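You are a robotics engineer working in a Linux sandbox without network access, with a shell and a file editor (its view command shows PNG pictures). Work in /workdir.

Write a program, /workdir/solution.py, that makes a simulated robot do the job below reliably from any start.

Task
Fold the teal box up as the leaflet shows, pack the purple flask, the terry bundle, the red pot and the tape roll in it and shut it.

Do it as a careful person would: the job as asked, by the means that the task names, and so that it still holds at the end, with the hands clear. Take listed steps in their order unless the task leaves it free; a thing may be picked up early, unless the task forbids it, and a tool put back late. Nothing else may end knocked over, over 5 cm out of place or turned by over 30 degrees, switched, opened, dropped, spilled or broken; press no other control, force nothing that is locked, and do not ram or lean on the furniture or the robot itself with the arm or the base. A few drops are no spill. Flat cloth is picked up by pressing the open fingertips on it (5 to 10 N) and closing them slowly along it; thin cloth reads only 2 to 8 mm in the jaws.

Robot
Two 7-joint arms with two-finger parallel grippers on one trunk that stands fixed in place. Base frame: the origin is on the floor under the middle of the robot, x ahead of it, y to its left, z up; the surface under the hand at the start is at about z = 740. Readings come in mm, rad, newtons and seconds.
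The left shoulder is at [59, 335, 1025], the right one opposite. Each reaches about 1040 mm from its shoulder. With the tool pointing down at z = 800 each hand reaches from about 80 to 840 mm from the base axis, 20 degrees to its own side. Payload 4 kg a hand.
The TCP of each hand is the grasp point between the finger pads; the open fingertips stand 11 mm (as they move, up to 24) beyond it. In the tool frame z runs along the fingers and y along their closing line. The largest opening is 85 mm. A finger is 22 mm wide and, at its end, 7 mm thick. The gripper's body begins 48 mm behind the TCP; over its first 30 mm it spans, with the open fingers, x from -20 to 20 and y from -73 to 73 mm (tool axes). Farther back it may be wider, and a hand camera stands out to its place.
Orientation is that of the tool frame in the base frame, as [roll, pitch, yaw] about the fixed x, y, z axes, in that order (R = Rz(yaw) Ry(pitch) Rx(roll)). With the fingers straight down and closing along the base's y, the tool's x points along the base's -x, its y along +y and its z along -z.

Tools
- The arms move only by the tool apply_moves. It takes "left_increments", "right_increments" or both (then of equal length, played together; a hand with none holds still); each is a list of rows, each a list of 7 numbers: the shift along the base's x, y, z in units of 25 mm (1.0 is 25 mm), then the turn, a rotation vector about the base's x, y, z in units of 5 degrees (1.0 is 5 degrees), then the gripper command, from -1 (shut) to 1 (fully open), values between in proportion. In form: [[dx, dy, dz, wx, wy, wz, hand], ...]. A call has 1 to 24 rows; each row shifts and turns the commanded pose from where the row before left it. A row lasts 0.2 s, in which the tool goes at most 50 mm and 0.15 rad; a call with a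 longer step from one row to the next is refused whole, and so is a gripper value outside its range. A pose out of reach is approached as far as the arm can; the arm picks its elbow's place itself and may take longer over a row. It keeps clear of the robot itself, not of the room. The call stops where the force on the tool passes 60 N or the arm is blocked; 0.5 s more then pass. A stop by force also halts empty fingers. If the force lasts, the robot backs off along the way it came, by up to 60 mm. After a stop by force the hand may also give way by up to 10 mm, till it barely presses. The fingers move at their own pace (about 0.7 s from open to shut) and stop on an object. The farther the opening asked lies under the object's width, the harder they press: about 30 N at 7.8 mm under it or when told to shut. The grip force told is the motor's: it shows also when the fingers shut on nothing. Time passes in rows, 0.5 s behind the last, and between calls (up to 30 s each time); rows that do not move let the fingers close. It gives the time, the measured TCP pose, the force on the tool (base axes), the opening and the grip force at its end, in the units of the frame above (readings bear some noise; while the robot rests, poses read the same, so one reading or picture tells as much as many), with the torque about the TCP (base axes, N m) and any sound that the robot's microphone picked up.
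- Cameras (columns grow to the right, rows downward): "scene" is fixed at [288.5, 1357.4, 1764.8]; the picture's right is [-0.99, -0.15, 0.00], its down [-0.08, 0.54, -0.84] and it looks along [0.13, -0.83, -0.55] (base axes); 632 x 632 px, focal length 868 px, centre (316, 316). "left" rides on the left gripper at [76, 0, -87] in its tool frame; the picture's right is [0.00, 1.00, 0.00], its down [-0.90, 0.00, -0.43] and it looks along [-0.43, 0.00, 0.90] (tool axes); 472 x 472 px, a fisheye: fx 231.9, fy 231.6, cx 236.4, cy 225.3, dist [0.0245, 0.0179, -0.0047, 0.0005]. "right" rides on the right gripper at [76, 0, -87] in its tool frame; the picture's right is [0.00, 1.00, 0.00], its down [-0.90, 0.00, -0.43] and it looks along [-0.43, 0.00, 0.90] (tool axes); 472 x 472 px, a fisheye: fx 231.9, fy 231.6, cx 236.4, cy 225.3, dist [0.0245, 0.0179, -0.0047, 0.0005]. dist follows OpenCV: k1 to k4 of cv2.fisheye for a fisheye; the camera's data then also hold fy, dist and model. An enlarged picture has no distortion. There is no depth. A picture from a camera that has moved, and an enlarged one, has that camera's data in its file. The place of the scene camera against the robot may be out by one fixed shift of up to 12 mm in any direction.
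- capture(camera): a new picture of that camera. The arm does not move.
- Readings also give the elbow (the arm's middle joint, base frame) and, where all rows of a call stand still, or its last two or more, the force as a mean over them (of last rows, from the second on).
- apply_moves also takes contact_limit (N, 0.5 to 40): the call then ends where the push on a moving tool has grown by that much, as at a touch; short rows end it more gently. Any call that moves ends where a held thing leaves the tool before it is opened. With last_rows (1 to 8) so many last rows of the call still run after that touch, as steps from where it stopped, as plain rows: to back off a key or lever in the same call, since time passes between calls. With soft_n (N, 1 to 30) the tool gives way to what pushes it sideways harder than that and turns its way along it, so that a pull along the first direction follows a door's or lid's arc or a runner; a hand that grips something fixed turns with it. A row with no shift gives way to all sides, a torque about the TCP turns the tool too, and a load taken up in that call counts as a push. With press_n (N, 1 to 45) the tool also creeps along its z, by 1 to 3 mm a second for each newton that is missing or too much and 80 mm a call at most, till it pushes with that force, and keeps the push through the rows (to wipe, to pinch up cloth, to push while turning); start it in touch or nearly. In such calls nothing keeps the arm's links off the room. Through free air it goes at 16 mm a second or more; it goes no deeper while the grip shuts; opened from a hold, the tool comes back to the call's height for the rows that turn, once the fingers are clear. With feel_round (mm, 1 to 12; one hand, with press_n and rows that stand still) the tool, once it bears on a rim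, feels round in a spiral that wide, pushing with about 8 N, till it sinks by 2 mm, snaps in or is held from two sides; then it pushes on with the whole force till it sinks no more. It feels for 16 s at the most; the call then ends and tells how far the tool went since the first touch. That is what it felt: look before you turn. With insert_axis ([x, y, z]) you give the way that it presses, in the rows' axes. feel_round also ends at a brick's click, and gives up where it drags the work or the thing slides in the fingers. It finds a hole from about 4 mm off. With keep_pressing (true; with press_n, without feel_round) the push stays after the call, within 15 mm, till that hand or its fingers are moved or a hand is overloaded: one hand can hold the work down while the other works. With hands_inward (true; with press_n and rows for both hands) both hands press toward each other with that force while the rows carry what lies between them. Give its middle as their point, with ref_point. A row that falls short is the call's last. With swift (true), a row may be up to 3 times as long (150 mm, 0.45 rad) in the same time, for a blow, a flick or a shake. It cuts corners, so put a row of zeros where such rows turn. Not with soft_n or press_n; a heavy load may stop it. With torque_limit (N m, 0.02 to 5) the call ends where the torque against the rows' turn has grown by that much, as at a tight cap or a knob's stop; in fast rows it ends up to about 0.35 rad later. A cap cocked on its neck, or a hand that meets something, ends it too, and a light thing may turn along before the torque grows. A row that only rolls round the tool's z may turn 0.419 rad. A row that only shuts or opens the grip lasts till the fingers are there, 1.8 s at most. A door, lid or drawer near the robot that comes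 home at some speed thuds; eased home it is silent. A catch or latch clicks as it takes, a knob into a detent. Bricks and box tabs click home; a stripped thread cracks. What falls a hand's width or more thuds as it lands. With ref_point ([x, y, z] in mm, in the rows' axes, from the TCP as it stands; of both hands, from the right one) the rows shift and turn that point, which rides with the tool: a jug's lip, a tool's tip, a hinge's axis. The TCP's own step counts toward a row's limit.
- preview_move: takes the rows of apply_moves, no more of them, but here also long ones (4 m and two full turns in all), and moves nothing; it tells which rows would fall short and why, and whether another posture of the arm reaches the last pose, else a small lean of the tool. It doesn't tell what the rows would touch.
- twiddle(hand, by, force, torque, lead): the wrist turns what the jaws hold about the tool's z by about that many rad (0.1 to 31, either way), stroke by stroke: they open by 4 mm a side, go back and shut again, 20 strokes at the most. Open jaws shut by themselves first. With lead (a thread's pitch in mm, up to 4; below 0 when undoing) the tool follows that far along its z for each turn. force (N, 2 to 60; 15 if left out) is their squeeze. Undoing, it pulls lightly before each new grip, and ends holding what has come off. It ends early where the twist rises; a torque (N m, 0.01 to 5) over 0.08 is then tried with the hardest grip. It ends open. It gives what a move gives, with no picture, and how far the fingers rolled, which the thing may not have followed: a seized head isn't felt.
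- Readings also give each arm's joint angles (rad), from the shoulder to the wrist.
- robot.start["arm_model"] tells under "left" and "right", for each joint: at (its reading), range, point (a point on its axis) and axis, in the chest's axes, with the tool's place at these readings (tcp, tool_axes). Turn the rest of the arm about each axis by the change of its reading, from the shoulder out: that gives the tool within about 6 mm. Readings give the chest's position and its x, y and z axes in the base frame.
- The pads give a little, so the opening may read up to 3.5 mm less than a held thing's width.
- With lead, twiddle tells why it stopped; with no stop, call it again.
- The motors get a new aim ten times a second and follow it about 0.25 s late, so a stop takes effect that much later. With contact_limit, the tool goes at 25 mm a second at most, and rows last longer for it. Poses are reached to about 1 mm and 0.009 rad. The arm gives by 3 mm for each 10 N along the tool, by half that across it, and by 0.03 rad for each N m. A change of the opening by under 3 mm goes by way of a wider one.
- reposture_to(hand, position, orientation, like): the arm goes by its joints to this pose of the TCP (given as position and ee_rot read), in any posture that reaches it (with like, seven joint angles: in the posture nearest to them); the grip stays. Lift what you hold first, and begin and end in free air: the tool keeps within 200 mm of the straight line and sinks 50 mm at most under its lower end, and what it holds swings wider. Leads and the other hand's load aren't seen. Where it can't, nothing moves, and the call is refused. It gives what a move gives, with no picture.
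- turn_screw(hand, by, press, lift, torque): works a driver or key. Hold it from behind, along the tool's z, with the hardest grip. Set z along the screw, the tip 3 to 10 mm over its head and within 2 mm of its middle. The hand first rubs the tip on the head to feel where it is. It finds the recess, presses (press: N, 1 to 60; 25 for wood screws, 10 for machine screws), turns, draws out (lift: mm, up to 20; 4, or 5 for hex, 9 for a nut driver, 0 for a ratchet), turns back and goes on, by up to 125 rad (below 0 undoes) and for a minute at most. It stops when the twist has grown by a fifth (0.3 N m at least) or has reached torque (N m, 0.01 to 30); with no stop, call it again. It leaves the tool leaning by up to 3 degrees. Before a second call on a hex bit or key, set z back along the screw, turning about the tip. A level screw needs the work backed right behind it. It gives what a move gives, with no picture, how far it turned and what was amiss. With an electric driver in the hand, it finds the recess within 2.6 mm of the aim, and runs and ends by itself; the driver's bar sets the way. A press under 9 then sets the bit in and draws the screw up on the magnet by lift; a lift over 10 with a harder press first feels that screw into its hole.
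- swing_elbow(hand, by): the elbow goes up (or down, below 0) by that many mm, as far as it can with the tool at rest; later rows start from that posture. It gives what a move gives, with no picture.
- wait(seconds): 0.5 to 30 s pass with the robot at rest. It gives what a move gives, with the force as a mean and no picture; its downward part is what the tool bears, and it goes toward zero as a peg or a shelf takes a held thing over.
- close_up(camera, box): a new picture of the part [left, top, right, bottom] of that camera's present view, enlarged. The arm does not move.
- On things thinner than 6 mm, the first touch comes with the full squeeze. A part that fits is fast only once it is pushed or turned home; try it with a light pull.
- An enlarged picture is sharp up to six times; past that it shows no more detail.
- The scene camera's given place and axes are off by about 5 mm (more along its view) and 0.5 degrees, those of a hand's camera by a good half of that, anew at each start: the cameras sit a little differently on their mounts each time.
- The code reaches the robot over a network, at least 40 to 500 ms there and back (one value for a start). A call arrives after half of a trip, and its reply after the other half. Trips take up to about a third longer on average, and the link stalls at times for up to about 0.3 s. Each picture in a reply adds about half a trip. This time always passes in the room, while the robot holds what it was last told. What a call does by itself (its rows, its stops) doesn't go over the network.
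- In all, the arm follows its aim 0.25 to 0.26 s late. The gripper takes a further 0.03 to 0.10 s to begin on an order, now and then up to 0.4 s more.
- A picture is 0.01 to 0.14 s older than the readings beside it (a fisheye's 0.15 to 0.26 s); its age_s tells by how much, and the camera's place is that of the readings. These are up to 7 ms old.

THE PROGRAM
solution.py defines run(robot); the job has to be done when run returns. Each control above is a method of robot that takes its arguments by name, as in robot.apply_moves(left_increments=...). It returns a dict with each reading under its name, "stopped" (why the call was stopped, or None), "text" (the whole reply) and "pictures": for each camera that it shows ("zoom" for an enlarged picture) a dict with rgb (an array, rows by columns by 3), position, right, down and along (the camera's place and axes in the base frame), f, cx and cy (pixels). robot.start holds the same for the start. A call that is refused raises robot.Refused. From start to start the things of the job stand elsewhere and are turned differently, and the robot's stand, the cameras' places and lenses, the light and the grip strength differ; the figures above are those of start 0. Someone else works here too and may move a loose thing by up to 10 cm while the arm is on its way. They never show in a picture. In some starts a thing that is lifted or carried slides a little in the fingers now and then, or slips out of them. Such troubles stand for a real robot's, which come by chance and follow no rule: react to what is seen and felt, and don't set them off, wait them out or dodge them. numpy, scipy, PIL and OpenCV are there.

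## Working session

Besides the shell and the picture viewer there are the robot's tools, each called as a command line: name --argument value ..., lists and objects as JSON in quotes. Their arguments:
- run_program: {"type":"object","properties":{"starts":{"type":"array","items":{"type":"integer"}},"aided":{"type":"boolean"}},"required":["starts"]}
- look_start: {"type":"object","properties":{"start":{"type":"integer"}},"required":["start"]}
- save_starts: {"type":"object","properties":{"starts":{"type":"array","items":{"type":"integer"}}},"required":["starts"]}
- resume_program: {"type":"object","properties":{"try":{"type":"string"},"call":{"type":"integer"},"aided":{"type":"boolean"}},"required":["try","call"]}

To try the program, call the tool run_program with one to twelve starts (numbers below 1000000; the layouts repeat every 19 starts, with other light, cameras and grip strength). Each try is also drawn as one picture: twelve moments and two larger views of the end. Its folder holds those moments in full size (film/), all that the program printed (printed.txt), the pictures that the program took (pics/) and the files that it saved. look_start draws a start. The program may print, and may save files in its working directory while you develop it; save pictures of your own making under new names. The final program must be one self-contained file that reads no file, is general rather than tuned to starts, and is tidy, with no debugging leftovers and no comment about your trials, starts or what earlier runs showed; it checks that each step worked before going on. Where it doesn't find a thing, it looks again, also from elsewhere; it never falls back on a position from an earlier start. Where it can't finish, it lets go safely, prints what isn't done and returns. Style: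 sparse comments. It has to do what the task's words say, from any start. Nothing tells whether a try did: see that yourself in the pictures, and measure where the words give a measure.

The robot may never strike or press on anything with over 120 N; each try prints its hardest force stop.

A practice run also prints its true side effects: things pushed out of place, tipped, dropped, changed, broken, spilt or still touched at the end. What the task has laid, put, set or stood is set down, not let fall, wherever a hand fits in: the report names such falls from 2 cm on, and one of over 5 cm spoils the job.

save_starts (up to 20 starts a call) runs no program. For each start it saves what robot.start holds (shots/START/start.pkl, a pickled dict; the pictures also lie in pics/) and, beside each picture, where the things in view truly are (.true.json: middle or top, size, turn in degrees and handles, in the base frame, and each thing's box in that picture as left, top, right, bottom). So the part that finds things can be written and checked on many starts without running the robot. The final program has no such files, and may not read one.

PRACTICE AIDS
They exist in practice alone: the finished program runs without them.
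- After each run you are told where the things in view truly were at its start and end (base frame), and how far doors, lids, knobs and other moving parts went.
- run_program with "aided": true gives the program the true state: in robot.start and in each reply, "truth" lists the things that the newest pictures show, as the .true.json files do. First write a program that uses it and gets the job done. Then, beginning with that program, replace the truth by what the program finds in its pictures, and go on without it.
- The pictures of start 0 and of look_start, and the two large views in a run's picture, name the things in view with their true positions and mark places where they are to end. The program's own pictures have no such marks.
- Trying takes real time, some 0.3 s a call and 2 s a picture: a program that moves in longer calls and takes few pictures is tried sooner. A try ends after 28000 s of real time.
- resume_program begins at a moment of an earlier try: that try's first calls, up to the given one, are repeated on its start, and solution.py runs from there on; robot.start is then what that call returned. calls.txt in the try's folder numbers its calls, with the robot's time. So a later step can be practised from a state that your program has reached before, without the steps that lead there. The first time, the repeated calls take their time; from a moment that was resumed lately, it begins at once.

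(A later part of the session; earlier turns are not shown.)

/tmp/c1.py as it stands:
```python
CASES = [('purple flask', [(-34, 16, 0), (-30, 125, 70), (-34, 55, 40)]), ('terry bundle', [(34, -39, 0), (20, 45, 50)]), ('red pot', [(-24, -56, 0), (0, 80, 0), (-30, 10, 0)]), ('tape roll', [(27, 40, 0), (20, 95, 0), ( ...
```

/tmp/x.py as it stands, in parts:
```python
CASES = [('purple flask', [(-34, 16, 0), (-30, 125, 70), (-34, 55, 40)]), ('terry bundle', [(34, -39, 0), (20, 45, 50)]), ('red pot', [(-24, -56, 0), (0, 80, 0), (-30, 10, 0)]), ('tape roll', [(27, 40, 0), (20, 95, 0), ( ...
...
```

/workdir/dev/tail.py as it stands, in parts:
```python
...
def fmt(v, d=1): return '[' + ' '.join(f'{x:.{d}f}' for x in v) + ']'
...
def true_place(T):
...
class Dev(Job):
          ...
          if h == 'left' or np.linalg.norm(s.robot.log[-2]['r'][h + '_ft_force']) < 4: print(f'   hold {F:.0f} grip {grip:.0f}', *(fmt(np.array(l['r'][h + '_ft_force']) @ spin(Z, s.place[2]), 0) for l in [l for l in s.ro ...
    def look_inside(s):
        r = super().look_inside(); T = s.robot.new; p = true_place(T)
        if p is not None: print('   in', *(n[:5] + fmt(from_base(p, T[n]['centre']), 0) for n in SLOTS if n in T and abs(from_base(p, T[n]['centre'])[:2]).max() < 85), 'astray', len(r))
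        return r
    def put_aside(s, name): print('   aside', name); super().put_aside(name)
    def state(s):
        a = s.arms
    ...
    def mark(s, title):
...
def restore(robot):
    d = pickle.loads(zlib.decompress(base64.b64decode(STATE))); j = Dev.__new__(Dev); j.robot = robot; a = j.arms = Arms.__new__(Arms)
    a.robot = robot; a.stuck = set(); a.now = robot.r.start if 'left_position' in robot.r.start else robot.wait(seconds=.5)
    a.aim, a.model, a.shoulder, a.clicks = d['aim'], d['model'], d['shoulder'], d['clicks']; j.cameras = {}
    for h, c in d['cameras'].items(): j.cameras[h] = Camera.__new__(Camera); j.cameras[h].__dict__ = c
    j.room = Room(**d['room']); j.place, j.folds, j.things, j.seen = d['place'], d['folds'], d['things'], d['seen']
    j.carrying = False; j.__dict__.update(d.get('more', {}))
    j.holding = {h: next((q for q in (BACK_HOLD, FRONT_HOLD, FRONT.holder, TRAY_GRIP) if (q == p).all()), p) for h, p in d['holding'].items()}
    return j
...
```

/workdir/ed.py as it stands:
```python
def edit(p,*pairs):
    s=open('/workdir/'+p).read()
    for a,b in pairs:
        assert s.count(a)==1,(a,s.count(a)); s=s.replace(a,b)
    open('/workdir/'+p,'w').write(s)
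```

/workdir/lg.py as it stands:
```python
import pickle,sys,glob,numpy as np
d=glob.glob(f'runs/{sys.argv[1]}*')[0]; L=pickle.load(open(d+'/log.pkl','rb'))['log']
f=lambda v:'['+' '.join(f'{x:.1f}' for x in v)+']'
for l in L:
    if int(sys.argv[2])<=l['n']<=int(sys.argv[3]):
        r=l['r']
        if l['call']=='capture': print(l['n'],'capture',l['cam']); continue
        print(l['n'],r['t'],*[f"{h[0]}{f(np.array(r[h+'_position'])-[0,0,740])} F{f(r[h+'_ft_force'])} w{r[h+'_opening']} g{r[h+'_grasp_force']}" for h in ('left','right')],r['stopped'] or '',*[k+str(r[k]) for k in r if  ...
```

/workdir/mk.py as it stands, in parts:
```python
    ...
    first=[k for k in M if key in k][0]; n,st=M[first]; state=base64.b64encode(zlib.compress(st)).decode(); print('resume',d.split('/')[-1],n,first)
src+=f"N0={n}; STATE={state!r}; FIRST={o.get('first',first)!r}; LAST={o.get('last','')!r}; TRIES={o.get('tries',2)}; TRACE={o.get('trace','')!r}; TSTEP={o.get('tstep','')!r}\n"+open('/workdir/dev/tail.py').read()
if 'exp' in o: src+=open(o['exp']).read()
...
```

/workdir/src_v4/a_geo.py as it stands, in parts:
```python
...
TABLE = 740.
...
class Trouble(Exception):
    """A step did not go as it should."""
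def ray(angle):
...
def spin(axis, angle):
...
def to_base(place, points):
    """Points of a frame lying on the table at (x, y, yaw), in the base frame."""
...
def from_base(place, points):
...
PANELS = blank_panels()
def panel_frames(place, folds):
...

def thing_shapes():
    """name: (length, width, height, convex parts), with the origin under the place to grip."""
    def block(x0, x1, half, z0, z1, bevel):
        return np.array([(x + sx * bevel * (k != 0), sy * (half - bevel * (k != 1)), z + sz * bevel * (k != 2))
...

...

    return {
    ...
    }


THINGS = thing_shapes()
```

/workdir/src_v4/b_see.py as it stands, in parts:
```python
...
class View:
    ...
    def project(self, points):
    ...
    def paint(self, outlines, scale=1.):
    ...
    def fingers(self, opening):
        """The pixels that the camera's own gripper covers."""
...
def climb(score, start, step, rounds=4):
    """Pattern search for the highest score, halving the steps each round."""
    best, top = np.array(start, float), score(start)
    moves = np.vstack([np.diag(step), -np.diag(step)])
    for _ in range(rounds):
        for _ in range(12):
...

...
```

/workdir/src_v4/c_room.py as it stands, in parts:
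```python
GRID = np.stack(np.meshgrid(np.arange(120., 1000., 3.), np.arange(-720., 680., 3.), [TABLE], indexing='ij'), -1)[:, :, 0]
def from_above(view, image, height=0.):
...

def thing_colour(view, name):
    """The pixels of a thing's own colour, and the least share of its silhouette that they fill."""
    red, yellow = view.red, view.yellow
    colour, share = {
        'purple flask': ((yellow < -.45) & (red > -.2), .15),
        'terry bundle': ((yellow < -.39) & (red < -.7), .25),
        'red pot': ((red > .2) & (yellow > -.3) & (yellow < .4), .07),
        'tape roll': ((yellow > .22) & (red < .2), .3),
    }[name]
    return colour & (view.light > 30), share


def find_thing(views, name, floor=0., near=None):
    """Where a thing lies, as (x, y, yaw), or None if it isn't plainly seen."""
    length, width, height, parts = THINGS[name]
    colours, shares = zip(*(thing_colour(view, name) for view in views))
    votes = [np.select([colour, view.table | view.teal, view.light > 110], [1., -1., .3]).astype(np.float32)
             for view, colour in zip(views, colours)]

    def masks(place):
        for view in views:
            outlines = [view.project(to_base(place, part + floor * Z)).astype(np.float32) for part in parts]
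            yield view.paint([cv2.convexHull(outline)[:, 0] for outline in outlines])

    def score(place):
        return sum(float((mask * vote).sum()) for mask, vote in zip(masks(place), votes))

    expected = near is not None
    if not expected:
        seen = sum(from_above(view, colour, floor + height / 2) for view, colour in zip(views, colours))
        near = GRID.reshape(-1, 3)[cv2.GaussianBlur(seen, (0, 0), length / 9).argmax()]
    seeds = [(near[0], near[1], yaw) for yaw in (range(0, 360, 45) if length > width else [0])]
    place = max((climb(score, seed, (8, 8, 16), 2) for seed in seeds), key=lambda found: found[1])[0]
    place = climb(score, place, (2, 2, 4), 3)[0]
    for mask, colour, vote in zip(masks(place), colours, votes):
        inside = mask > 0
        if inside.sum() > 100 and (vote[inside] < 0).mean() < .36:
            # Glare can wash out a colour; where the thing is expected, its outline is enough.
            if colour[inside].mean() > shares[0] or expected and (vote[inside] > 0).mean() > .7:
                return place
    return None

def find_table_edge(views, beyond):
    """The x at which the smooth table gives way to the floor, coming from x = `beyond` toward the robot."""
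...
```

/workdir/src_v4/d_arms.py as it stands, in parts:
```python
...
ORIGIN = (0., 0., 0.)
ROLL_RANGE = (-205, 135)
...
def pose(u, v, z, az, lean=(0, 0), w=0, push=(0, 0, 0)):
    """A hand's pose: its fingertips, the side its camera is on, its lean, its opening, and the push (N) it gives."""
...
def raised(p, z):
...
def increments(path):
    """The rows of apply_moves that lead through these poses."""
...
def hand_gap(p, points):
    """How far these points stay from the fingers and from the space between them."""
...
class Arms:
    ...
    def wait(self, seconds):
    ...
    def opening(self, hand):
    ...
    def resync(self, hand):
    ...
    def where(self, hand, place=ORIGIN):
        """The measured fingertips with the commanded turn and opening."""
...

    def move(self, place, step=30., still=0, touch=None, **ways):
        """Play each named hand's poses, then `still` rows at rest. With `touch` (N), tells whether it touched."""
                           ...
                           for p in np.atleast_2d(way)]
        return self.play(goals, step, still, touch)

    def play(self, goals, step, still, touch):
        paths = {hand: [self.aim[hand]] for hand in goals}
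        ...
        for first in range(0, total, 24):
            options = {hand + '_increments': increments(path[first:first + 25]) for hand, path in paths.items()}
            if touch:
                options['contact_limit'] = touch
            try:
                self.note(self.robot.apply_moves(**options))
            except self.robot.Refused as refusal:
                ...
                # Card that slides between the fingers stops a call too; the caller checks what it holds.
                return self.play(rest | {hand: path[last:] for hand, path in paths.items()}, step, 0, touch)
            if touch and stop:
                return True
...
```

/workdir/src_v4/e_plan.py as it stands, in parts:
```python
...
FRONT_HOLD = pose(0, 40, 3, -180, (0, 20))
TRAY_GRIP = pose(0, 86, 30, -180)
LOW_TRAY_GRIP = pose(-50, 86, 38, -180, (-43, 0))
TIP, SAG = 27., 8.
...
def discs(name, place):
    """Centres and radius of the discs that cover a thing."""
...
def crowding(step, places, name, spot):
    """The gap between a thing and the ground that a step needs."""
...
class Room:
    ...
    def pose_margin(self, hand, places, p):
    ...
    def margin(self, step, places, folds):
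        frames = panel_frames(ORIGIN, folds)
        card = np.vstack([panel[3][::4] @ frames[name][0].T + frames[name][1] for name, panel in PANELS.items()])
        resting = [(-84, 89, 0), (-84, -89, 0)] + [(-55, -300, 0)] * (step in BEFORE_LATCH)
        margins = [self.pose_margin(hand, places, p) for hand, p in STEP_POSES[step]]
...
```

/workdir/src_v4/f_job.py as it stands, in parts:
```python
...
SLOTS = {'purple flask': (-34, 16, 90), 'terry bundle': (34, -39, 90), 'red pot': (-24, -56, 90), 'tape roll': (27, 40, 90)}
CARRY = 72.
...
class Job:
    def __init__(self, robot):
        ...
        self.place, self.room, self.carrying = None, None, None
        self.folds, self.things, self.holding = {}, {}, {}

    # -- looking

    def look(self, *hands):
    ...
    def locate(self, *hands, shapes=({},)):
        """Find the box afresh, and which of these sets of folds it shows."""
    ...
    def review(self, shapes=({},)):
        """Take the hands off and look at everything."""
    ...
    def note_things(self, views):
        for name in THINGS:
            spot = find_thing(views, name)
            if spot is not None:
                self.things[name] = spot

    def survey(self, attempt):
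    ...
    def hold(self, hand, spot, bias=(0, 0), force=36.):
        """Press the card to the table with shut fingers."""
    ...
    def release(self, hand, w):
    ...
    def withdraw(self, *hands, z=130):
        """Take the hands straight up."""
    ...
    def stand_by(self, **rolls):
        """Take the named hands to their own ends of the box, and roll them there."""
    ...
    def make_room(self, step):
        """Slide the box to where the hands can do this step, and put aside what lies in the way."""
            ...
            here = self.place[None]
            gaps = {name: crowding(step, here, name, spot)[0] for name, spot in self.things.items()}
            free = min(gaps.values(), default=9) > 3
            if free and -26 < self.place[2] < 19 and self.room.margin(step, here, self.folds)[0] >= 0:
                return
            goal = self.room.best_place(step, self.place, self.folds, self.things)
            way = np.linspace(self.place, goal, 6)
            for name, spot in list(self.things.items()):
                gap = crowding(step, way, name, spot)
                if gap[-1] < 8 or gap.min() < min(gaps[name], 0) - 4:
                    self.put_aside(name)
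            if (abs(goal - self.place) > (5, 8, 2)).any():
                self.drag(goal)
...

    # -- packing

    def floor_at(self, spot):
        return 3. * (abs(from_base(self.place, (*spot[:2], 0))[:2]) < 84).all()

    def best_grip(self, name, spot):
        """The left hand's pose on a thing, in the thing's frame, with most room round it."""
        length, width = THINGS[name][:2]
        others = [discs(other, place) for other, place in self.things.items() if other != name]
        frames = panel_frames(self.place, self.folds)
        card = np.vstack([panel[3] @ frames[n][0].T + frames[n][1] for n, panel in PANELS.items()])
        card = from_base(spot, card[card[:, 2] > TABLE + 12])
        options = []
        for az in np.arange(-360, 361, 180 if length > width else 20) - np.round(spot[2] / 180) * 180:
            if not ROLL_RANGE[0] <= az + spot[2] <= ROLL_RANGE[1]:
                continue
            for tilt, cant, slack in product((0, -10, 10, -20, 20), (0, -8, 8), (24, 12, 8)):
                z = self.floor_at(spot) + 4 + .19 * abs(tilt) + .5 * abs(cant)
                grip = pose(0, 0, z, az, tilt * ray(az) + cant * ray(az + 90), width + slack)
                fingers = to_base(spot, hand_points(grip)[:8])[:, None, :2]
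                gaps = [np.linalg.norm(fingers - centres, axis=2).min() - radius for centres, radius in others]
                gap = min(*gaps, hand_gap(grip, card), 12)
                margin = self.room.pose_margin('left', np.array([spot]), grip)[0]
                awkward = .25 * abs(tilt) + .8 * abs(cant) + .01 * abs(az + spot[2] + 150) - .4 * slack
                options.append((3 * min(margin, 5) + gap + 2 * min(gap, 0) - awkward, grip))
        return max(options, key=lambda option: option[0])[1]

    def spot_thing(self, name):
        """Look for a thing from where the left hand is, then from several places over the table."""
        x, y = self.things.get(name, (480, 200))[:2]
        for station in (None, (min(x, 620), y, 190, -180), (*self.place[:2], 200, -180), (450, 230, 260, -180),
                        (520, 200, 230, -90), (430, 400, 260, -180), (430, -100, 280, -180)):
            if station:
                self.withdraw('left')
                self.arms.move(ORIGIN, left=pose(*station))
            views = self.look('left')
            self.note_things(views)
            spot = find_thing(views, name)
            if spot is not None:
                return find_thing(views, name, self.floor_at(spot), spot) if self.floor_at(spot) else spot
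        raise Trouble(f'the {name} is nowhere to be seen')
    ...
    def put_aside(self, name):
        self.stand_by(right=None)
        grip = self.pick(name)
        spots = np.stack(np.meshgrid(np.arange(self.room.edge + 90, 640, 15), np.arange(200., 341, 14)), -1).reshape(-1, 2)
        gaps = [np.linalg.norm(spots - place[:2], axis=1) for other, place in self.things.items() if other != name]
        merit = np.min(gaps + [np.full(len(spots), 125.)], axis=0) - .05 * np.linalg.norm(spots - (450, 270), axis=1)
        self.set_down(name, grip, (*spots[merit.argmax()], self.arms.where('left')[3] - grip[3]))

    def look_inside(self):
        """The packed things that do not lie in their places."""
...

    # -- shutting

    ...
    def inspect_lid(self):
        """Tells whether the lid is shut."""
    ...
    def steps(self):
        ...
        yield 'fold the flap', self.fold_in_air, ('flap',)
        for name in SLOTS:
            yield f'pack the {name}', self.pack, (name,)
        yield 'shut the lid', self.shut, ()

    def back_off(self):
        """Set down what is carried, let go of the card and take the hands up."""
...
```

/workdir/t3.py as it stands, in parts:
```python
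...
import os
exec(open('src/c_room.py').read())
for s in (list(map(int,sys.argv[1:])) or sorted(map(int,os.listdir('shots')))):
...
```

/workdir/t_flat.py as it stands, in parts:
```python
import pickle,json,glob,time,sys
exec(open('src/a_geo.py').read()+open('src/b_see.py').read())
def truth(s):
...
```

```bash
cd /workdir && python3 - <<'E'
from ed import edit
s=open('src/c_room.py').read()
a=s.index('def thing_colour'); b=s.index('def find_table_edge')
s=s[:a]+'''def thing_colour(view, name):
    """The pixels of a thing's own colour, and the least share of its silhouette that they fill."""
    red, yellow = view.red, view.yellow
    colour, share = {
        'purple flask': ((yellow < -.45) & (red > -.2), .15),
        'terry bundle': ((yellow < -.39) & (red < -.7), .25),
        'red pot': ((red > .2) & (yellow > -.3) & (yellow < .4), .07),
        'tape roll': ((yellow > .22) & (red < .2), .3),
    }[name]
    return colour & (view.light > 30), share


class Sighting:
    """Fits a thing's shape to pictures. A lie is (x, y, yaw, lift off the table, pitch, roll)."""

    def __init__(self, views, name):
        self.views = views
        self.length, self.width, self.height, self.parts = THINGS[name]
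        self.colours, (self.share, *_) = zip(*(thing_colour(view, name) for view in views))
        self.votes = [np.select([colour, view.table | view.teal, view.light > 110], [1., -1., .3]).astype(np.float32)
                      for view, colour in zip(views, self.colours)]

    def masks(self, lie):
        x, y, yaw, lift, pitch, roll = lie
        turn, middle = spin(Z, yaw) @ spin((0, 1, 0), pitch) @ spin((1, 0, 0), roll), self.height / 2 * Z
        parts = [(part - middle) @ turn.T + middle + (x, y, TABLE + lift) for part in self.parts]
        return [view.paint([cv2.convexHull(np.float32(view.project(part)))[:, 0] for part in parts])
                for view in self.views]

    def score(self, lie):
        return sum(cv2.sumElems(cv2.copyTo(vote, mask))[0] for mask, vote in zip(self.masks(lie), self.votes))

    def peak(self, lift):
        seen = sum(from_above(view, colour, lift + self.height / 2) for view, colour in zip(self.views, self.colours))
        return GRID.reshape(-1, 3)[cv2.GaussianBlur(seen, (0, 0), self.length / 9).argmax(), :2]

    def best(self, seeds, step, expected=False):
        """The lie that fits best, or None if the thing isn't plainly seen there."""
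        lie = max((climb(self.score, seed, step, 2) for seed in seeds), key=lambda found: found[1])[0]
        lie = climb(self.score, lie, np.divide(step, 4), 3)[0]
        for mask, colour, vote in zip(self.masks(lie), self.colours, self.votes):
            inside = mask > 0
            if inside.sum() > 100 and (vote[inside] < 0).mean() < .36:
                # Glare can wash out a colour; where the thing is expected, its outline is enough.
                if colour[inside].mean() > self.share or expected and (vote[inside] > 0).mean() > .7:
                    return lie
        return None

    def flat(self, floor=0., near=None):
        """The (x, y, yaw) of a thing that lies flat, or None."""
        x, y = self.peak(floor) if near is None else near[:2]
        seeds = [(x, y, yaw, floor, 0, 0) for yaw in (range(0, 360, 45) if self.length > self.width else [0])]
        lie = self.best(seeds, (8, 8, 16, 0, 0, 0), near is not None)
        return None if lie is None else lie[:3]

    def anyhow(self):
        """The lie of a thing that may lean or rest on something, or None."""
        seeds = []
        for lift in (3, 18, 33, 48):
            x, y = self.peak(lift)
            turns = product(range(0, 360, 30), range(-60, 61, 30), (0, 90) if self.length > self.width else (0,))
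            seeds += sorted(((x, y, yaw, lift, pitch, roll) for yaw, pitch, roll in turns), key=self.score)[-3:]
        return self.best(seeds, (8, 8, 16, 8, 16, 30 * (self.length > self.width)))


'''+s[b:]
open('src/c_room.py','w').write(s)
edit('src/b_see.py',("    moves = np.vstack([np.diag(step), -np.diag(step)])\n","    moves = np.diag(step)[np.nonzero(step)]\n    moves = np.vstack([moves, -moves])\n"))
edit('src/d_arms.py',
("    def move(self, place, step=30., still=0, touch=None, **ways):","    def move(self, place, step=30., still=0, touch=None, press=None, **ways):"),
("        return self.play(goals, step, still, touch)\n\n    def play(self, goals, step, still, touch):","        limits = {key: force for key, force in (('contact_limit', touch), ('press_n', press)) if force}\n        return self.play(goals, step, still, limits)\n\n    def play(self, goals, step, still, limits):"),
("""            options = {hand + '_increments': increments(path[first:first + 25]) for hand, path in paths.items()}
            if touch:
                options['contact_limit'] = touch
""","""            rows = {hand + '_increments': increments(path[first:first + 25]) for hand, path in paths.items()}
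"""),
("apply_moves(**options))","apply_moves(**rows, **limits))"),
("step, 0, touch)\n            if touch and stop:","step, 0, limits)\n            if stop and 'contact_limit' in limits:"))
s=open('src/f_job.py').read()
a=s.index('    # -- packing'); b=s.index('    # -- shutting')
s=s[:a]+'''    # -- packing

    def floor_at(self, spot):
        return 3. * (abs(from_base(self.place, (*spot[:2], 0))[:2]) < 84).all()

    def obstacles(self, name):
        """Points on the standing card and round the tops of the other things."""
        points = [card_points(self.place, self.folds)]
        for other, spot in self.things.items():
            centres, radius = discs(other, spot)
            top = TABLE + self.floor_at(spot) + THINGS[other][2]
            points += [(*centre + radius * ray(a), top) for centre in centres for a in range(0, 360, 15) if other != name]
        points = np.vstack(points)
        return points[points[:, 2] > TABLE + 12]

    def best_grip(self, name, spot, lift=0., pitch=0.):
        """The left hand's pose on a thing, in the thing's frame, with most room round it; and that room."""
        length, width = THINGS[name][:2]
        obstacles = from_base(spot, self.obstacles(name))
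        rolls = np.arange(-360, 361, 180 if length > width or abs(pitch) > 20 else 20) - np.round(spot[2] / 180) * 180
        rolls = [az for az in rolls if ROLL_RANGE[0] <= az + spot[2] <= ROLL_RANGE[1]]
        options = []
        for az, tilt, cant, slack in product(rolls, (0, -10, 10, -20, 20), (0, -8, 8), (24, 12, 8)):
            z = max(lift, self.floor_at(spot)) + 4 + .19 * abs(tilt) + .5 * abs(cant)
            grip = pose(0, 0, z, az, tilt * ray(az) + cant * ray(az + 90), width + slack)
            gap = min(hand_gap(grip, obstacles), 12)
            margin = self.room.pose_margin('left', np.array([spot]), grip)[0]
            awkward = .25 * abs(tilt) + .8 * abs(cant) + .01 * abs(az + spot[2] + 150) - .4 * slack
            options.append((3 * min(margin, 5) + gap + 2 * min(gap, 0) - awkward, grip, gap))
        return max(options, key=lambda option: option[0])[1:]

    def spot_thing(self, name):
        """Look for a thing from where the left hand is, then from several places over the table."""
        x, y = self.things.get(name, (480, 200))[:2]
        for station in (None, (min(x, 620), y, 190, -180), (*self.place[:2], 200, -180), (450, 230, 260, -180),
                        (520, 200, 230, -90), (430, 400, 260, -180), (430, -100, 280, -180)):
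            if station:
                self.withdraw('left')
                self.arms.move(ORIGIN, left=pose(*station))
            if name in self.note_things(self.look('left')):
                return self.things[name].copy()
        raise Trouble(f'the {name} is nowhere to be seen')

    def size_up(self, name):
        """Look at a thing from three sides. Returns its spot, its lift off the table and its pitch."""
        self.stand_by(right=None)
        self.withdraw('left')
        for _ in range(4):
            x, y = self.things[name][:2]
            views = []
            for az in (90, -60, -180):
                self.arms.move(ORIGIN, left=pose(min(x, 600), y, 140, az, w=85))
                views += self.look('left')
            lie = Sighting(views, name).anyhow()
            if lie is None:
                self.spot_thing(name)
                continue
            self.things[name] = lie[:3]
            if np.hypot(lie[0] - x, lie[1] - y) < 60:
                return lie[:3], lie[3], lie[4]
        raise Trouble(f'the {name} is not in plain view')

    def nudge(self, name, spot, lift):
        """Draw a thing away from what hems it in, under the shut fingertips."""
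        away = spot[:2] - self.obstacles(name)[:, :2]
        away = (away / (np.linalg.norm(away, axis=1)[:, None] + 5) ** 4).sum(0)
        top = pose(*spot[:2], lift, self.place[2] - 180)
        self.arms.move(ORIGIN, left=[raised(top, 140), raised(top, lift + 70)])
        self.arms.move(ORIGIN, left=top, touch=3)
        top = self.arms.where('left')
        top[:2] += 24 * away / np.linalg.norm(away)
        self.arms.move(ORIGIN, left=top, step=1.2, press=4)
        self.arms.resync('left')
        self.withdraw('left')

    def bear(self, name, spot, way, **options):
        touched = self.arms.move(spot, left=way, **options)
        if self.arms.opening('left') < self.arms.aim['left'][6] + 2.5:
            self.carrying = None
            self.things[name][:2] = self.arms.where('left')[:2]
            raise Trouble(f'the {name} has slipped out of the fingers')
        return touched

    def aim_at(self, name):
        """Bring the left hand over a thing that lies flat on the table. Returns its spot and the grip."""
        length, width = THINGS[name][:2]
        self.withdraw('left')
        spot = self.things[name] if name in self.things else self.spot_thing(name)
        for _ in range(4):
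            grip = self.best_grip(name, spot)[0]
            self.arms.move(spot, left=[raised(grip, 120), raised(grip, 75)])
            old, spot = spot, self.spot_thing(name)
            symmetry = 1e-3 if length == width else 180 if name == 'terry bundle' else 360
            spot[2] += np.round((old[2] - spot[2]) / symmetry) * symmetry
            if np.hypot(*(spot - old)[:2]) < 15 and abs(spot[2] - old[2]) < 20 and self.arms.where('left')[2] < 90:
                return spot, grip
        raise Trouble(f'the {name} keeps moving')

    def lift(self, name, spot, grip):
        width = THINGS[name][1]
        if name not in self.upset:
            self.upset.append(name)
        self.arms.move(spot, left=raised(grip, 66))
        if self.arms.move(spot, left=grip, touch=6):
            raise Trouble(f'the fingers met something beside the {name}')
        grip[6] = width - 18
        self.arms.move(spot, left=grip, still=3)
        if self.arms.opening('left') < grip[6] + 2.5:
            raise Trouble(f'the {name} is not between the fingers')
        self.carrying = name, grip, spot
        self.bear(name, spot, raised(grip, grip[2] + CARRY), step=16)

    def set_down(self, name, grip, spot, force=4):
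        z = 4 + .19 * np.hypot(*grip[4:6]) + self.floor_at(spot)
        self.bear(name, spot, raised(grip, grip[2] + CARRY), step=20)
        self.bear(name, spot, raised(grip, z + 52), step=16)
        self.bear(name, spot, raised(grip, z - 8), touch=force)
        if self.arms.where('left')[2] > z + 16:
            self.bear(name, spot, raised(grip, grip[2] + CARRY), step=16)
            raise Trouble(f'something is in the way of the {name}')
        self.let_go()
        self.things[name] = np.array(spot, float)
        self.upset.remove(name)

    def let_go(self):
        self.release('left', self.arms.opening('left') + 9)
        self.carrying = None
        self.arms.move(ORIGIN, left=raised(self.arms.where('left'), 110), step=16)

    def put_aside(self, name, spot, lift, pitch):
        """Take a thing, however it lies, and lay it flat on a free part of the table."""
        grip, gap = self.best_grip(name, spot, lift, pitch)
        for _ in range(3):
            if gap < 1:
                self.nudge(name, spot, lift)
                spot, lift, pitch = self.size_up(name)
                grip, gap = self.best_grip(name, spot, lift, pitch)
        self.arms.move(spot, left=raised(grip, 140))
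        self.lift(name, spot, grip)
        spots = np.array(list(product(np.arange(self.room.edge + 90, 640, 15), np.arange(200., 341, 14))))
        gaps = [np.linalg.norm(spots - place[:2], axis=1) for other, place in self.things.items() if other != name]
        merit = np.min(gaps + [np.full(len(spots), 125.)], axis=0) - .05 * np.linalg.norm(spots - (450, 270), axis=1)
        self.carrying = name, grip, (*spots[merit.argmax()], spot[2])
        leaning = abs(pitch) > 20
        if leaning:
            # The hand takes out some of the pitch; the table turns it the rest of the way in the fingers.
            grip[4] = np.clip(grip[4] - pitch, -25, 25)
        self.set_down(*self.carrying, force=20 if leaning else 4)

    def check_packed(self):
        self.withdraw('left')
        self.move(left=pose(0, 30, 150, np.clip(self.arms.where('left', self.place)[3], -180, 90), w=70))
        views = self.locate('left')
        self.note_things(views)
        for name in list(self.packed):
            slot = to_base(self.place, (*SLOTS[name][:2], 0))
            spot = Sighting(views, name).flat(3, slot)
            if spot is None or np.hypot(*(spot - slot)[:2]) > 11:
                self.packed.remove(name)
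                self.upset.append(name)
        if self.upset:
            raise Trouble(f'the {self.upset[0]} is not in its place')

    def put_in(self, name):
        self.stand_by(right=None)
        spot, grip = self.aim_at(name)
        self.lift(name, spot, grip)
        u, v, yaw = SLOTS[name]
        if name == 'purple flask':
            az = (yaw + grip[3] + 180) % 360 - 180
        else:
            az = 90 if grip[4:6] @ ray(grip[3]) * v < 0 else -90
        self.set_down(name, grip, (*to_base(self.place, (u, v, 0))[:2], self.place[2] + az - grip[3]))
        self.packed.append(name)
        self.check_packed()

    def pack(self, names, attempt):
        if attempt:
            self.review()
        for name in list(self.upset):
            spot, lift, pitch = self.size_up(name)
            if lift > 9 or abs(pitch) > 20 or crowding('lid', self.place[None], name, spot)[0] < 3:
                self.put_aside(name, spot, lift, pitch)
            else:
                self.upset.remove(name)
        self.make_room('lid')
        if attempt:
            self.check_packed()
        for name in names:
            if name not in self.packed:
                self.put_in(name)

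'''+s[b:]
open('src/f_job.py','w').write(s)
edit('src/f_job.py',
("        self.folds, self.things, self.holding = {}, {}, {}\n","        self.folds, self.things, self.holding = {}, {}, {}\n        self.packed, self.upset = [], []\n"),
("""        for name in THINGS:
            spot = find_thing(views, name)
            if spot is not None:
                self.things[name] = spot
""","""        spots = {name: Sighting(views, name).flat() for name in THINGS}
        seen = {name: spot for name, spot in spots.items() if spot is not None}
        self.things.update(seen)
        return seen
"""),
("""            gaps = {name: crowding(step, here, name, spot)[0] for name, spot in self.things.items()}
""","""            loose = {name: spot for name, spot in self.things.items() if name not in self.packed}
            gaps = {name: crowding(step, here, name, spot)[0] for name, spot in loose.items()}
"""),
("self.folds, self.things)\n            way","self.folds, loose)\n            way"),
("for name, spot in list(self.things.items()):","for name, spot in loose.items():"),
("                    self.put_aside(name)\n","                    self.put_aside(name, *self.size_up(name))\n"),
("""        for name in SLOTS:
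            yield f'pack the {name}', self.pack, (name,)
""","""        for count, name in enumerate(SLOTS, 1):
            yield f'pack the {name}', self.pack, (list(SLOTS)[:count],)
"""),
("""        self.stand_by(right=None)
        if not self.inspect_lid():
            raise Trouble('it has sprung open')
""","""        self.stand_by(right=None)
        # Each grip on the front wall has eased its inner half up a little.
        self.hold('left', WALL_TOP, force=32)
        self.arms.wait(12)
        self.withdraw('left')
        if not self.inspect_lid():
            raise Trouble('it has sprung open')
"""))
edit('src/e_plan.py',("TRAY_GRIP = pose(0, 86, 30, -180)\n","WALL_TOP = pose(0, 86, 55, -180)\nTRAY_GRIP = pose(0, 86, 30, -180)\n"),
("""        frames = panel_frames(ORIGIN, folds)
        card = np.vstack([panel[3][::4] @ frames[name][0].T + frames[name][1] for name, panel in PANELS.items()])
""","""        card = card_points(ORIGIN, folds, 4)
"""))
edit('src/a_geo.py',("def thing_shapes():",'''def card_points(place, folds, every=1):
    frames = panel_frames(place, folds)
    return np.vstack([panel[3][::every] @ frames[name][0].T + frames[name][1] for name, panel in PANELS.items()])


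def thing_shapes():'''))
edit('dev/tail.py',
("""    def look_inside(s):
        r = super().look_inside(); T = s.robot.new; p = true_place(T)
        if p is not None: print('   in', *(n[:5] + fmt(from_base(p, T[n]['centre']), 0) for n in SLOTS if n in T and abs(from_base(p, T[n]['centre'])[:2]).max() < 85), 'astray', len(r))
        return r
    def put_aside(s, name): print('   aside', name); super().put_aside(name)
""","""    def check_packed(s):
        try: super().check_packed()
        finally:
            T = s.robot.new; p = true_place(T)
            if p is not None and (s.upset or len(s.packed) == 4): print('   in', *(n[:3] + fmt(from_base(p, T[n]['centre']), 0) for n in SLOTS if n in T and abs(from_base(p, T[n]['centre'])[:2]).max() < 85))
    def put_aside(s, name, *a): print('   aside', name, '@', s.robot.n); super().put_aside(name, *a)
    def nudge(s, *a): print('   nudge @', s.robot.n); super().nudge(*a)
    def size_up(s, name):
        spot, lift, pitch = r = super().size_up(name); t = s.robot.T.get(name)
        if t: print('   size', name[:3], fmt(from_base(s.place, t['centre']), 0), f"tilt {t['tilt']} est pitch {pitch:.0f} err", fmt(np.r_[spot[:2], TABLE + lift + THINGS[name][2] / 2] - t['centre'], 0), f"yaw {(spot[2] - t['yaw'] + 90) % 180 - 90:.0f}" * (THINGS[name][0] > 60), f'gap {s.best_grip(name, *r)[1]:.0f}')
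        return r
"""),
("    j.carrying = False; j.__dict__.update","    j.carrying = False; j.packed = []; j.upset = []; j.__dict__.update"))
E
cat > dev/x_drop.py <<'E'

def experiment(j):
    drop = {}
    base_set = Job.set_down
    def set_down(j, name, grip, spot, **kw):
        if drop:
            u, v, turn = drop.pop('at'); where = (*to_base(j.place, (u, v, 0))[:2], spot[2] + turn)
            j.arms.move(where, left=raised(grip, grip[2] + CARRY), step=20)
            j.release('left', j.arms.opening('left') + 10); j.arms.wait(.5); j.release('left', grip[6])
        return base_set(j, name, grip, spot, **kw)
    Dev.set_down = set_down
    for name, cases in CASES:
        for k, case in enumerate(cases):
            if case: drop['at'] = case
            print(name, case, '@', j.robot.n); j.title = name; j.mark(f'{name} {k}')
            for attempt in range(5):
                try: j.pack(list(SLOTS)[:list(SLOTS).index(name) + 1], attempt); break
                except Trouble as e:
                    j.back_off()
                    if attempt or 'slipped' not in str(e): print('  T', str(e)[:70], '@', j.robot.n)
            else: print('  FAILED'); return
            if k < len(cases) - 1: j.packed.remove(name); Job.put_aside(j, name, *Job.size_up(j, name))
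E
grep -n "find_thing" -r src t3.py | head; sed -i 's/find_thing(\([a-z]*\), *\([a-z]*\))/Sighting(\1,\2).flat()/' t3.py; cat t3.py | head -30
```

```text
t3.py:11:        p=find_thing(V,n); t=T.get(n)
from t_flat import *
import os
exec(open('src/c_room.py').read())
for s in (list(map(int,sys.argv[1:])) or sorted(map(int,os.listdir('shots')))):
    S=pickle.load(open(f'shots/{s}/start.pkl','rb')); T=truth(s); b=T['teal box']
    V=[View(Camera(S['pictures'][h]),S['pictures'][h],85) for h in HANDS]; t0=time.time()
    p=search_box(V,{},(500,-140,-10),(130,160,40)); q,f,sp,n=fit_box(V,p,{},errors=[v.error for v in V])
    ins=np.concatenate([v.votes[v.paint(v.faces(panel_frames(q,{}))[1],.5)>0] for v in V])
    o=f"{s} L{s%19} {(q-np.r_[b['centre'][:2],b['yaw']%360-180]).round().astype(int)} n{n} w{(ins<-.9).sum()/(ins>.9).sum():.3f} e{find_table_edge(V,q[0]-60)}"; L=find_leaflet(V,q[0]+60); o+=f' {L and (*L[0].round().astype(int).tolist(),float(L[1]),round(L[2]))}'
    for n in THINGS:
        p=find_thing(V,n); t=T.get(n)
        if t is None: o+=f' {n[:3]} hidden {p}'; continue
        if p is None: o+=f' {n[:3]} None'; continue
        e=np.r_[from_base((*t['centre'][:2],t['yaw']),[p[0],p[1],740])[:2]+(8*(n[0]=='p'),0),(p[2]-t['yaw']+90)%180-90 if n[0] in 'pt' and n[1]!='a' else 0]
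        if np.abs(e).max()>7: o+=f' {n[:3]} {e.round().astype(int)}'
    print(o)
```

```bash
cd /workdir && python3 - <<'E'
from ed import edit
edit('src/f_job.py',("left=raised(grip, 66))","left=raised(grip, grip[2] + 55))"))
E
python3 t3.py 0 1 2 100 101 102 2>&1 | cut -c1-170; cat /tmp/c1.py dev/x_drop.py > /tmp/x.py; python3 mk.py from='051_start14:purple' exp=/tmp/x.py
```

```text
Traceback (most recent call last):
  File "/workdir/t3.py", line 11, in <module>
    p=find_thing(V,n); t=T.get(n)
      ^^^^^^^^^^
NameError: name 'find_thing' is not defined
resume 051_start14 250 pack the purple flask
```

resume_program --try "051_start14" --call 250 --aided true

```text
start 14: the program ran to its end; ended at 731 s after 79 calls; force stops 0; side effects: kit mix was dropped, not set down; purple flask was let fall 6 cm into its place; picture: runs/056_start14/film.png
truly, at the start (base frame, mm): teal box middle [516.0, -210.0, 741.0], turned 162.0 degrees; purple flask middle [435.0, 125.0, 753.0], turned 70.0 degrees; teal box inside top [515.0, -212.0, 743.0], turned 162.0 degrees; terry bundle middle [527.0, 107.0, 754.0], turned 5.0 degrees; red pot middle [620.0, 85.0, 752.0], turned -69.0 degrees; tape roll middle [553.0, 259.0, 749.0], turned 80.0 degrees; teal box front wall middle [550.0, -101.0, 741.0], turned to -0.0 degrees (shut 90.0, open 0.0); teal box wall top middle [559.0, -73.0, 741.0], turned to -0.0 degrees (shut 90.0, open 0.0); teal box right side middle [411.0, -177.0, 741.0], turned to 0.0 degrees (shut 90.0, open 0.0); teal box right front ear middle [446.0, -68.0, 741.0], turned to -0.0 degrees (shut 90.0, open 0.0); teal box left side middle [620.0, -243.0, 741.0], turned to 0.0 degrees (shut 90.0, open 0.0); teal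 box inner wall middle [568.0, -46.0, 741.0], turned to -0.0 degrees (shut 90.0, open 0.0); teal box left front ear middle [655.0, -134.0, 741.0], turned to -0.0 degrees (shut 90.0, open 0.0); teal box back wall middle [481.0, -320.0, 741.0], turned to -0.0 degrees (shut 90.0, open 0.0); teal box right back ear middle [377.0, -286.0, 741.0], turned to 0.0 degrees (shut 90.0, open 0.0); teal box left back ear middle [586.0, -352.0, 741.0], turned to 0.0 degrees (shut 90.0, open 0.0)
truly, at the end (base frame, mm): teal box middle [410.0, -92.0, 741.0], turned 176.0 degrees; purple flask middle [373.0, -66.0, 756.0], turned 86.0 degrees; teal box inside top [410.0, -94.0, 743.0], turned 176.0 degrees; terry bundle middle [527.0, 107.0, 754.0], turned 5.0 degrees; red pot middle [620.0, 85.0, 752.0], turned -69.0 degrees; tape roll middle [553.0, 259.0, 749.0], turned 80.0 degrees; teal box wall top middle [416.0, -6.0, 793.0], turned to 79.4 degrees (shut 90.0, open 0.0); teal box right side middle [325.0, -86.0, 767.0], turned to 88.8 degrees (shut 90.0, open 0.0); teal box inner wall middle [415.0, -10.0, 769.0], turned to 99.7 degrees (shut 90.0, open 0.0); teal box right front ear middle [360.0, -3.0, 768.0], turned to 89.6 degrees (shut 90.0, open 0.0); teal box front wall middle [416.0, -3.0, 767.0], turned to 89.5 degrees (shut 90.0, open 0.0); teal box right back ear middle [348.0, -174.0, 768.0], turned to 90.6 degrees (shut 90.0, open 0.0); teal box left front ear middle [471.0, -10.0, 768.0], turned to 89.6 degrees (shut 90.0, open 0.0); teal box left side middle [494.0, -98.0, 767.0], turned to 88.8 degrees (shut 90.0, open 0.0); teal box left back ear middle [460.0, -182.0, 768.0], turned to 89.5 degrees (shut 90.0, open 0.0); teal box back wall middle [402.0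, -204.0, 754.0], turned to 28.4 degrees (shut 90.0, open 0.0)
truly, parts that move: teal box front wall turns from 90 (shut) to 0 (open) degrees: -0 at the start, -0 to 89.7 on the way, 89.5 at the end; teal box wall top turns from 90 (shut) to 0 (open) degrees: -0 at the start, -0 to 79.6 on the way, 79.4 at the end; teal box right side turns from 90 (shut) to 0 (open) degrees: 0 at the start, 0 to 88.8 on the way, 88.8 at the end; teal box right front ear turns from 90 (shut) to 0 (open) degrees: -0 at the start, -0 to 89.6 on the way, 89.6 at the end; teal box left side turns from 90 (shut) to 0 (open) degrees: 0 at the start, 0 to 88.8 on the way, 88.8 at the end; teal box inner wall turns from 90 (shut) to 0 (open) degrees: -0 at the start, -0 to 100.8 on the way, 99.7 at the end; teal box left front ear turns from 90 (shut) to 0 (open) degrees: -0 at the start, -0 to 89.6 on the way, 89.6 at the end; teal box back wall turns from 90 (shut) to 0 (open) degrees: -0 at the start, -0 to 28.4 on the way, 28.4 at the end
purple flask (-34, 16, 0) @ 250
   @273 w+=85
   size pur [-37 24 16] tilt 0 est pitch 2 err [-1 -7 0] yaw 0 gap 12
   aside purple flask @ 284
   @297 back=28
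Traceback (most recent call last):
  File "solution.py", line 1579, in run
    if 'experiment' in globals(): return experiment(job)
                                         ~~~~~~~~~~^^^^^
  File "solution.py", line 1616, in experiment
    if k < len(cases) - 1: j.packed.remove(name); Job.put_aside(j, name, *Job.size_up(j, name))
                                                  ~~~~~~~~~~~~~^^^^^^^^^^^^^^^^^^^^^^^^^^^^^^^^
  File "solution.py", line 1352, in put_aside
    self.lift(name, spot, grip)
    ~~~~~~~~~^^^^^^^^^^^^^^^^^^
  File "solution.py", line 1324, in lift
    self.bear(name, spot, raised(grip, grip[2] + CARRY), step=16)
    ~~~~~~~~~^^^^^^^^^^^^^^^^^^^^^^^^^^^^^^^^^^^^^^^^^^^^^^^^^^^^
  File "solution.py", line 1294, in bear
    raise Trouble(f'the {name} has slipped out of the fingers')
<run_path>.Trouble: the purple flask has slipped out of the fingers
end 329 730.6
```

```bash
cd /workdir && python3 lg.py 056_start14 322 329 | sed 's/ r\[.*g[0-9.]* / /' | cut -c1-170; sed -i 's/find_thing(V,n)/Sighting(V,n).flat()/' t3.py; python3 t3.py 0 1 2 100 101 102 2>&1 | cut -c1-170; python3 - <<'E'
from ed import edit
edit('dev/x_drop.py',("            if k < len(cases) - 1: j.packed.remove(name); Job.put_aside(j, name, *Job.size_up(j, name))\n","""            if k < len(cases) - 1:
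                j.packed.remove(name)
                for _ in range(3):
                    try: Job.put_aside(j, name, *Job.size_up(j, name)); break
                    except Trouble as e: print('  reset T', str(e)[:70], '@', j.robot.n); j.back_off()
"""))
E
cat > /tmp/c1.py <<'E'
CASES = [('purple flask', [(-30, 105, 20), (-34, 55, 40), (-34, 60, 0)]), ('terry bundle', [(34, -39, 0), (20, 45, 50), (-10, 10, 30)]), ('red pot', [(-24, -56, 0), (0, 80, 0), (-30, 10, 0)]), ('tape roll', [(27, 40, 0), (20, 95, 0), (20, 70, 0)])]
E
cat /tmp/c1.py dev/x_drop.py > /tmp/x.py; python3 mk.py from='051_start14:purple' exp=/tmp/x.py
```

```text
322 717.5 l[376.5 -72.5 150.7] F[0.0 -0.4 0.7] w83.6 g0.1 
323 718.8 l[376.7 -72.3 150.6] F[-0.4 -0.5 1.1] w83.6 g0.0 
324 capture left
325 723.0 l[379.2 -75.1 159.2] F[-0.1 -0.4 -0.4] w60.3 g0.1 
326 724.3 l[378.3 -74.3 84.6] F[-0.7 1.0 -0.2] w60.3 g0.1 
327 727.3 l[378.0 -75.0 30.1] F[-1.0 0.7 -0.3] w60.3 g0.0 
328 728.8 l[379.3 -74.9 35.0] F[0.8 -1.4 -0.7] w38.2 g37.9 
329 730.6 l[379.5 -74.8 107.1] F[-0.4 -0.5 0.8] w18.2 g0.0 
0 L0 [0 1 0] n320 w0.000 e298.0 (693, -121, -14.5, 215)
1 L1 [ 1 -1 -1] n373 w0.000 e301.0 (710, -238, -13.0, 212)
2 L2 [-2  3  0] n379 w0.000 e295.0 (719, -123, -18.5, 218)
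100 L5 [-2  0  0] n350 w0.000 e247.0 (586, -234, -0.5, 213)
101 L6 [-1 -2  0] n307 w0.000 e247.0 (629, -196, -10.5, 211)
102 L7 [ 0 -1  0] n341 w0.000 e196.0 (650, -280, -5.5, 211)
resume 051_start14 250 pack the purple flask
```

resume_program --try "051_start14" --call 250 --aided true

```text
start 14: the program ran to its end; ended at 1836 s after 641 calls; force stops 0; side effects: kit bands is still touched; picture: runs/057_start14/film.png
truly, at the start (base frame, mm): teal box middle [516.0, -210.0, 741.0], turned 162.0 degrees; purple flask middle [435.0, 125.0, 753.0], turned 70.0 degrees; teal box inside top [515.0, -212.0, 743.0], turned 162.0 degrees; terry bundle middle [527.0, 107.0, 754.0], turned 5.0 degrees; red pot middle [620.0, 85.0, 752.0], turned -69.0 degrees; tape roll middle [553.0, 259.0, 749.0], turned 80.0 degrees; teal box front wall middle [550.0, -101.0, 741.0], turned to -0.0 degrees (shut 90.0, open 0.0); teal box wall top middle [559.0, -73.0, 741.0], turned to -0.0 degrees (shut 90.0, open 0.0); teal box right side middle [411.0, -177.0, 741.0], turned to 0.0 degrees (shut 90.0, open 0.0); teal box right front ear middle [446.0, -68.0, 741.0], turned to -0.0 degrees (shut 90.0, open 0.0); teal box left side middle [620.0, -243.0, 741.0], turned to 0.0 degrees (shut 90.0, open 0.0); teal box inner wall middle [568.0, -46.0, 741.0], turned to -0.0 degrees (shut 90.0, open 0.0); teal box left front ear middle [655.0, -134.0, 741.0], turned to -0.0 degrees (shut 90.0, open 0.0); teal box back wall middle [481.0, -320.0, 741.0], turned to -0.0 degrees (shut 90.0, open 0.0); teal box right back ear middle [377.0, -286.0, 741.0], turned to 0.0 degrees (shut 90.0, open 0.0); teal box left back ear middle [586.0, -352.0, 741.0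], turned to 0.0 degrees (shut 90.0, open 0.0)
truly, at the end (base frame, mm): teal box middle [399.0, -110.0, 741.0], turned 179.0 degrees; purple flask middle [434.0, -92.0, 761.0], turned 77.0 degrees; teal box inside top [399.0, -111.0, 743.0], turned 179.0 degrees; terry bundle middle [451.0, -153.0, 761.0], turned 71.0 degrees; red pot middle [419.0, 270.0, 798.0], turned -167.0 degrees; tape roll middle [553.0, 259.0, 749.0], turned 80.0 degrees; teal box lid flap middle [391.0, -405.0, 843.0], turned to 59.0 degrees (shut 90.0, open 0.0); teal box left lid wing middle [475.0, -322.0, 812.0], turned to 84.9 degrees (shut 90.0, open 0.0); teal box lid middle [393.0, -324.0, 792.0], turned to -2.3 degrees (shut 90.0, open 0.0); teal box front wall middle [401.0, -20.0, 767.0], turned to 89.6 degrees (shut 90.0, open 0.0); teal box wall top middle [401.0, -24.0, 793.0], turned to 79.5 degrees (shut 90.0, open 0.0); teal box right lid wing middle [312.0, -318.0, 812.0], turned to 85.0 degrees (shut 90.0, open 0.0); teal box inner wall middle [401.0, -27.0, 769.0], turned to 99.6 degrees (shut 90.0, open 0.0); teal box left front ear middle [456.0, -25.0, 768.0], turned to 89.6 degrees (shut 90.0, open 0.0); teal box right front ear middle [347.0, -22.0, 766.0], turned to 89.6 degrees (shut 90.0, open 0.0); teal box back wall middle [396.0, -222.0, 752.0], turned to 23.5 degrees (shut 90.0, open 0.0)
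truly, parts that move: teal box front wall turns from 90 (shut) to 0 (open) degrees: -0 at the start, -0 to 89.7 on the way, 89.6 at the end; teal box wall top turns from 90 (shut) to 0 (open) degrees: -0 at the start, -0 to 79.6 on the way, 79.5 at the end; teal box right side turns from 90 (shut) to 0 (open) degrees: 0 at the start, 0 to 91.5 on the way, 91.5 at the end; teal box right front ear turns from 90 (shut) to 0 (open) degrees: -0 at the start, -0 to 89.6 on the way, 89.6 at the end; teal box left side turns from 90 (shut) to 0 (open) degrees: 0 at the start, 0 to 88.8 on the way, 88.7 at the end; teal box inner wall turns from 90 (shut) to 0 (open) degrees: -0 at the start, -0 to 100.8 on the way, 99.6 at the end; teal box left front ear turns from 90 (shut) to 0 (open) degrees: -0 at the start, -0 to 89.6 on the way, 89.6 at the end; teal box back wall turns from 90 (shut) to 0 (open) degrees: -0 at the start, -0 to 28.1 on the way, 23.5 at the end
 err [1 -1 8]  gap -6
   nudge @ 841
   size red [-83 -58 15] tilt 0 est pitch 38 err [0 -1 6]  gap -12
  T the red pot has slipped out of the fingers @ 864
   @868 lid=-2
   size red [-38 -40 24] tilt 86 est pitch -94 err [-1 0 0]  gap 9
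   aside red pot @ 879
Traceback (most recent call last):
  File "solution.py", line 1611, in experiment
    try: j.pack(list(SLOTS)[:list(SLOTS).index(name) + 1], attempt); break
         ~~~~~~^^^^^^^^^^^^^^^^^^^^^^^^^^^^^^^^^^^^^^^^^^^^^^^^^^^^
  File "solution.py", line 1396, in pack
    self.put_aside(name, spot, lift, pitch)
    ~~~~~~~~~~~~~~^^^^^^^^^^^^^^^^^^^^^^^^^
  File "solution.py", line 1553, in put_aside
    def put_aside(s, name, *a): print('   aside', name, '@', s.robot.n); super().put_aside(name, *a)
                                                                         ~~~~~~~~~~~~~~~~~^^^^^^^^^^
  File "solution.py", line 1361, in put_aside
    self.set_down(*self.carrying, force=20 if leaning else 4)
    ~~~~~~~~~~~~~^^^^^^^^^^^^^^^^^^^^^^^^^^^^^^^^^^^^^^^^^^^^
  File "solution.py", line 1604, in set_down
    return base_set(j, name, grip, spot, **kw)
  File "solution.py", line 1330, in set_down
    self.bear(name, spot, raised(grip, z - 8), touch=force)
    ~~~~~~~~~^^^^^^^^^^^^^^^^^^^^^^^^^^^^^^^^^^^^^^^^^^^^^^
  File "solution.py", line 1290, in bear
    touched = self.arms.move(spot, left=way, **options)
  File "solution.py", line 557, in move
    return self.play(goals, step, still, limits)
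           ~~~~~~~~~^^^^^^^^^^^^^^^^^^^^^^^^^^^^
  File "solution.py", line 590, in play
    raise Trouble(halt)
<run_path>.Trouble: left hand out of reach, approached as far as the arm can

During handling of the above exception, another exception occurred:

Traceback (most recent call last):
  File "solution.py", line 1579, in run
    if 'experiment' in globals(): return experiment(job)
                                         ~~~~~~~~~~^^^^^
  File "solution.py", line 1613, in experiment
    j.back_off()
    ~~~~~~~~~~^^
  File "solution.py", line 1472, in back_off
    self.arms.move(ORIGIN, left=raised(self.arms.where('left'), 0), touch=4)
    ~~~~~~~~~~~~~~^^^^^^^^^^^^^^^^^^^^^^^^^^^^^^^^^^^^^^^^^^^^^^^^^^^^^^^^^^
  File "solution.py", line 557, in move
    return self.play(goals, step, still, limits)
           ~~~~~~~~~^^^^^^^^^^^^^^^^^^^^^^^^^^^^
  File "solution.py", line 590, in play
    raise Trouble(halt)
<run_path>.Trouble: left hand out of reach, approached as far as the arm can
end 891 1835.8
```

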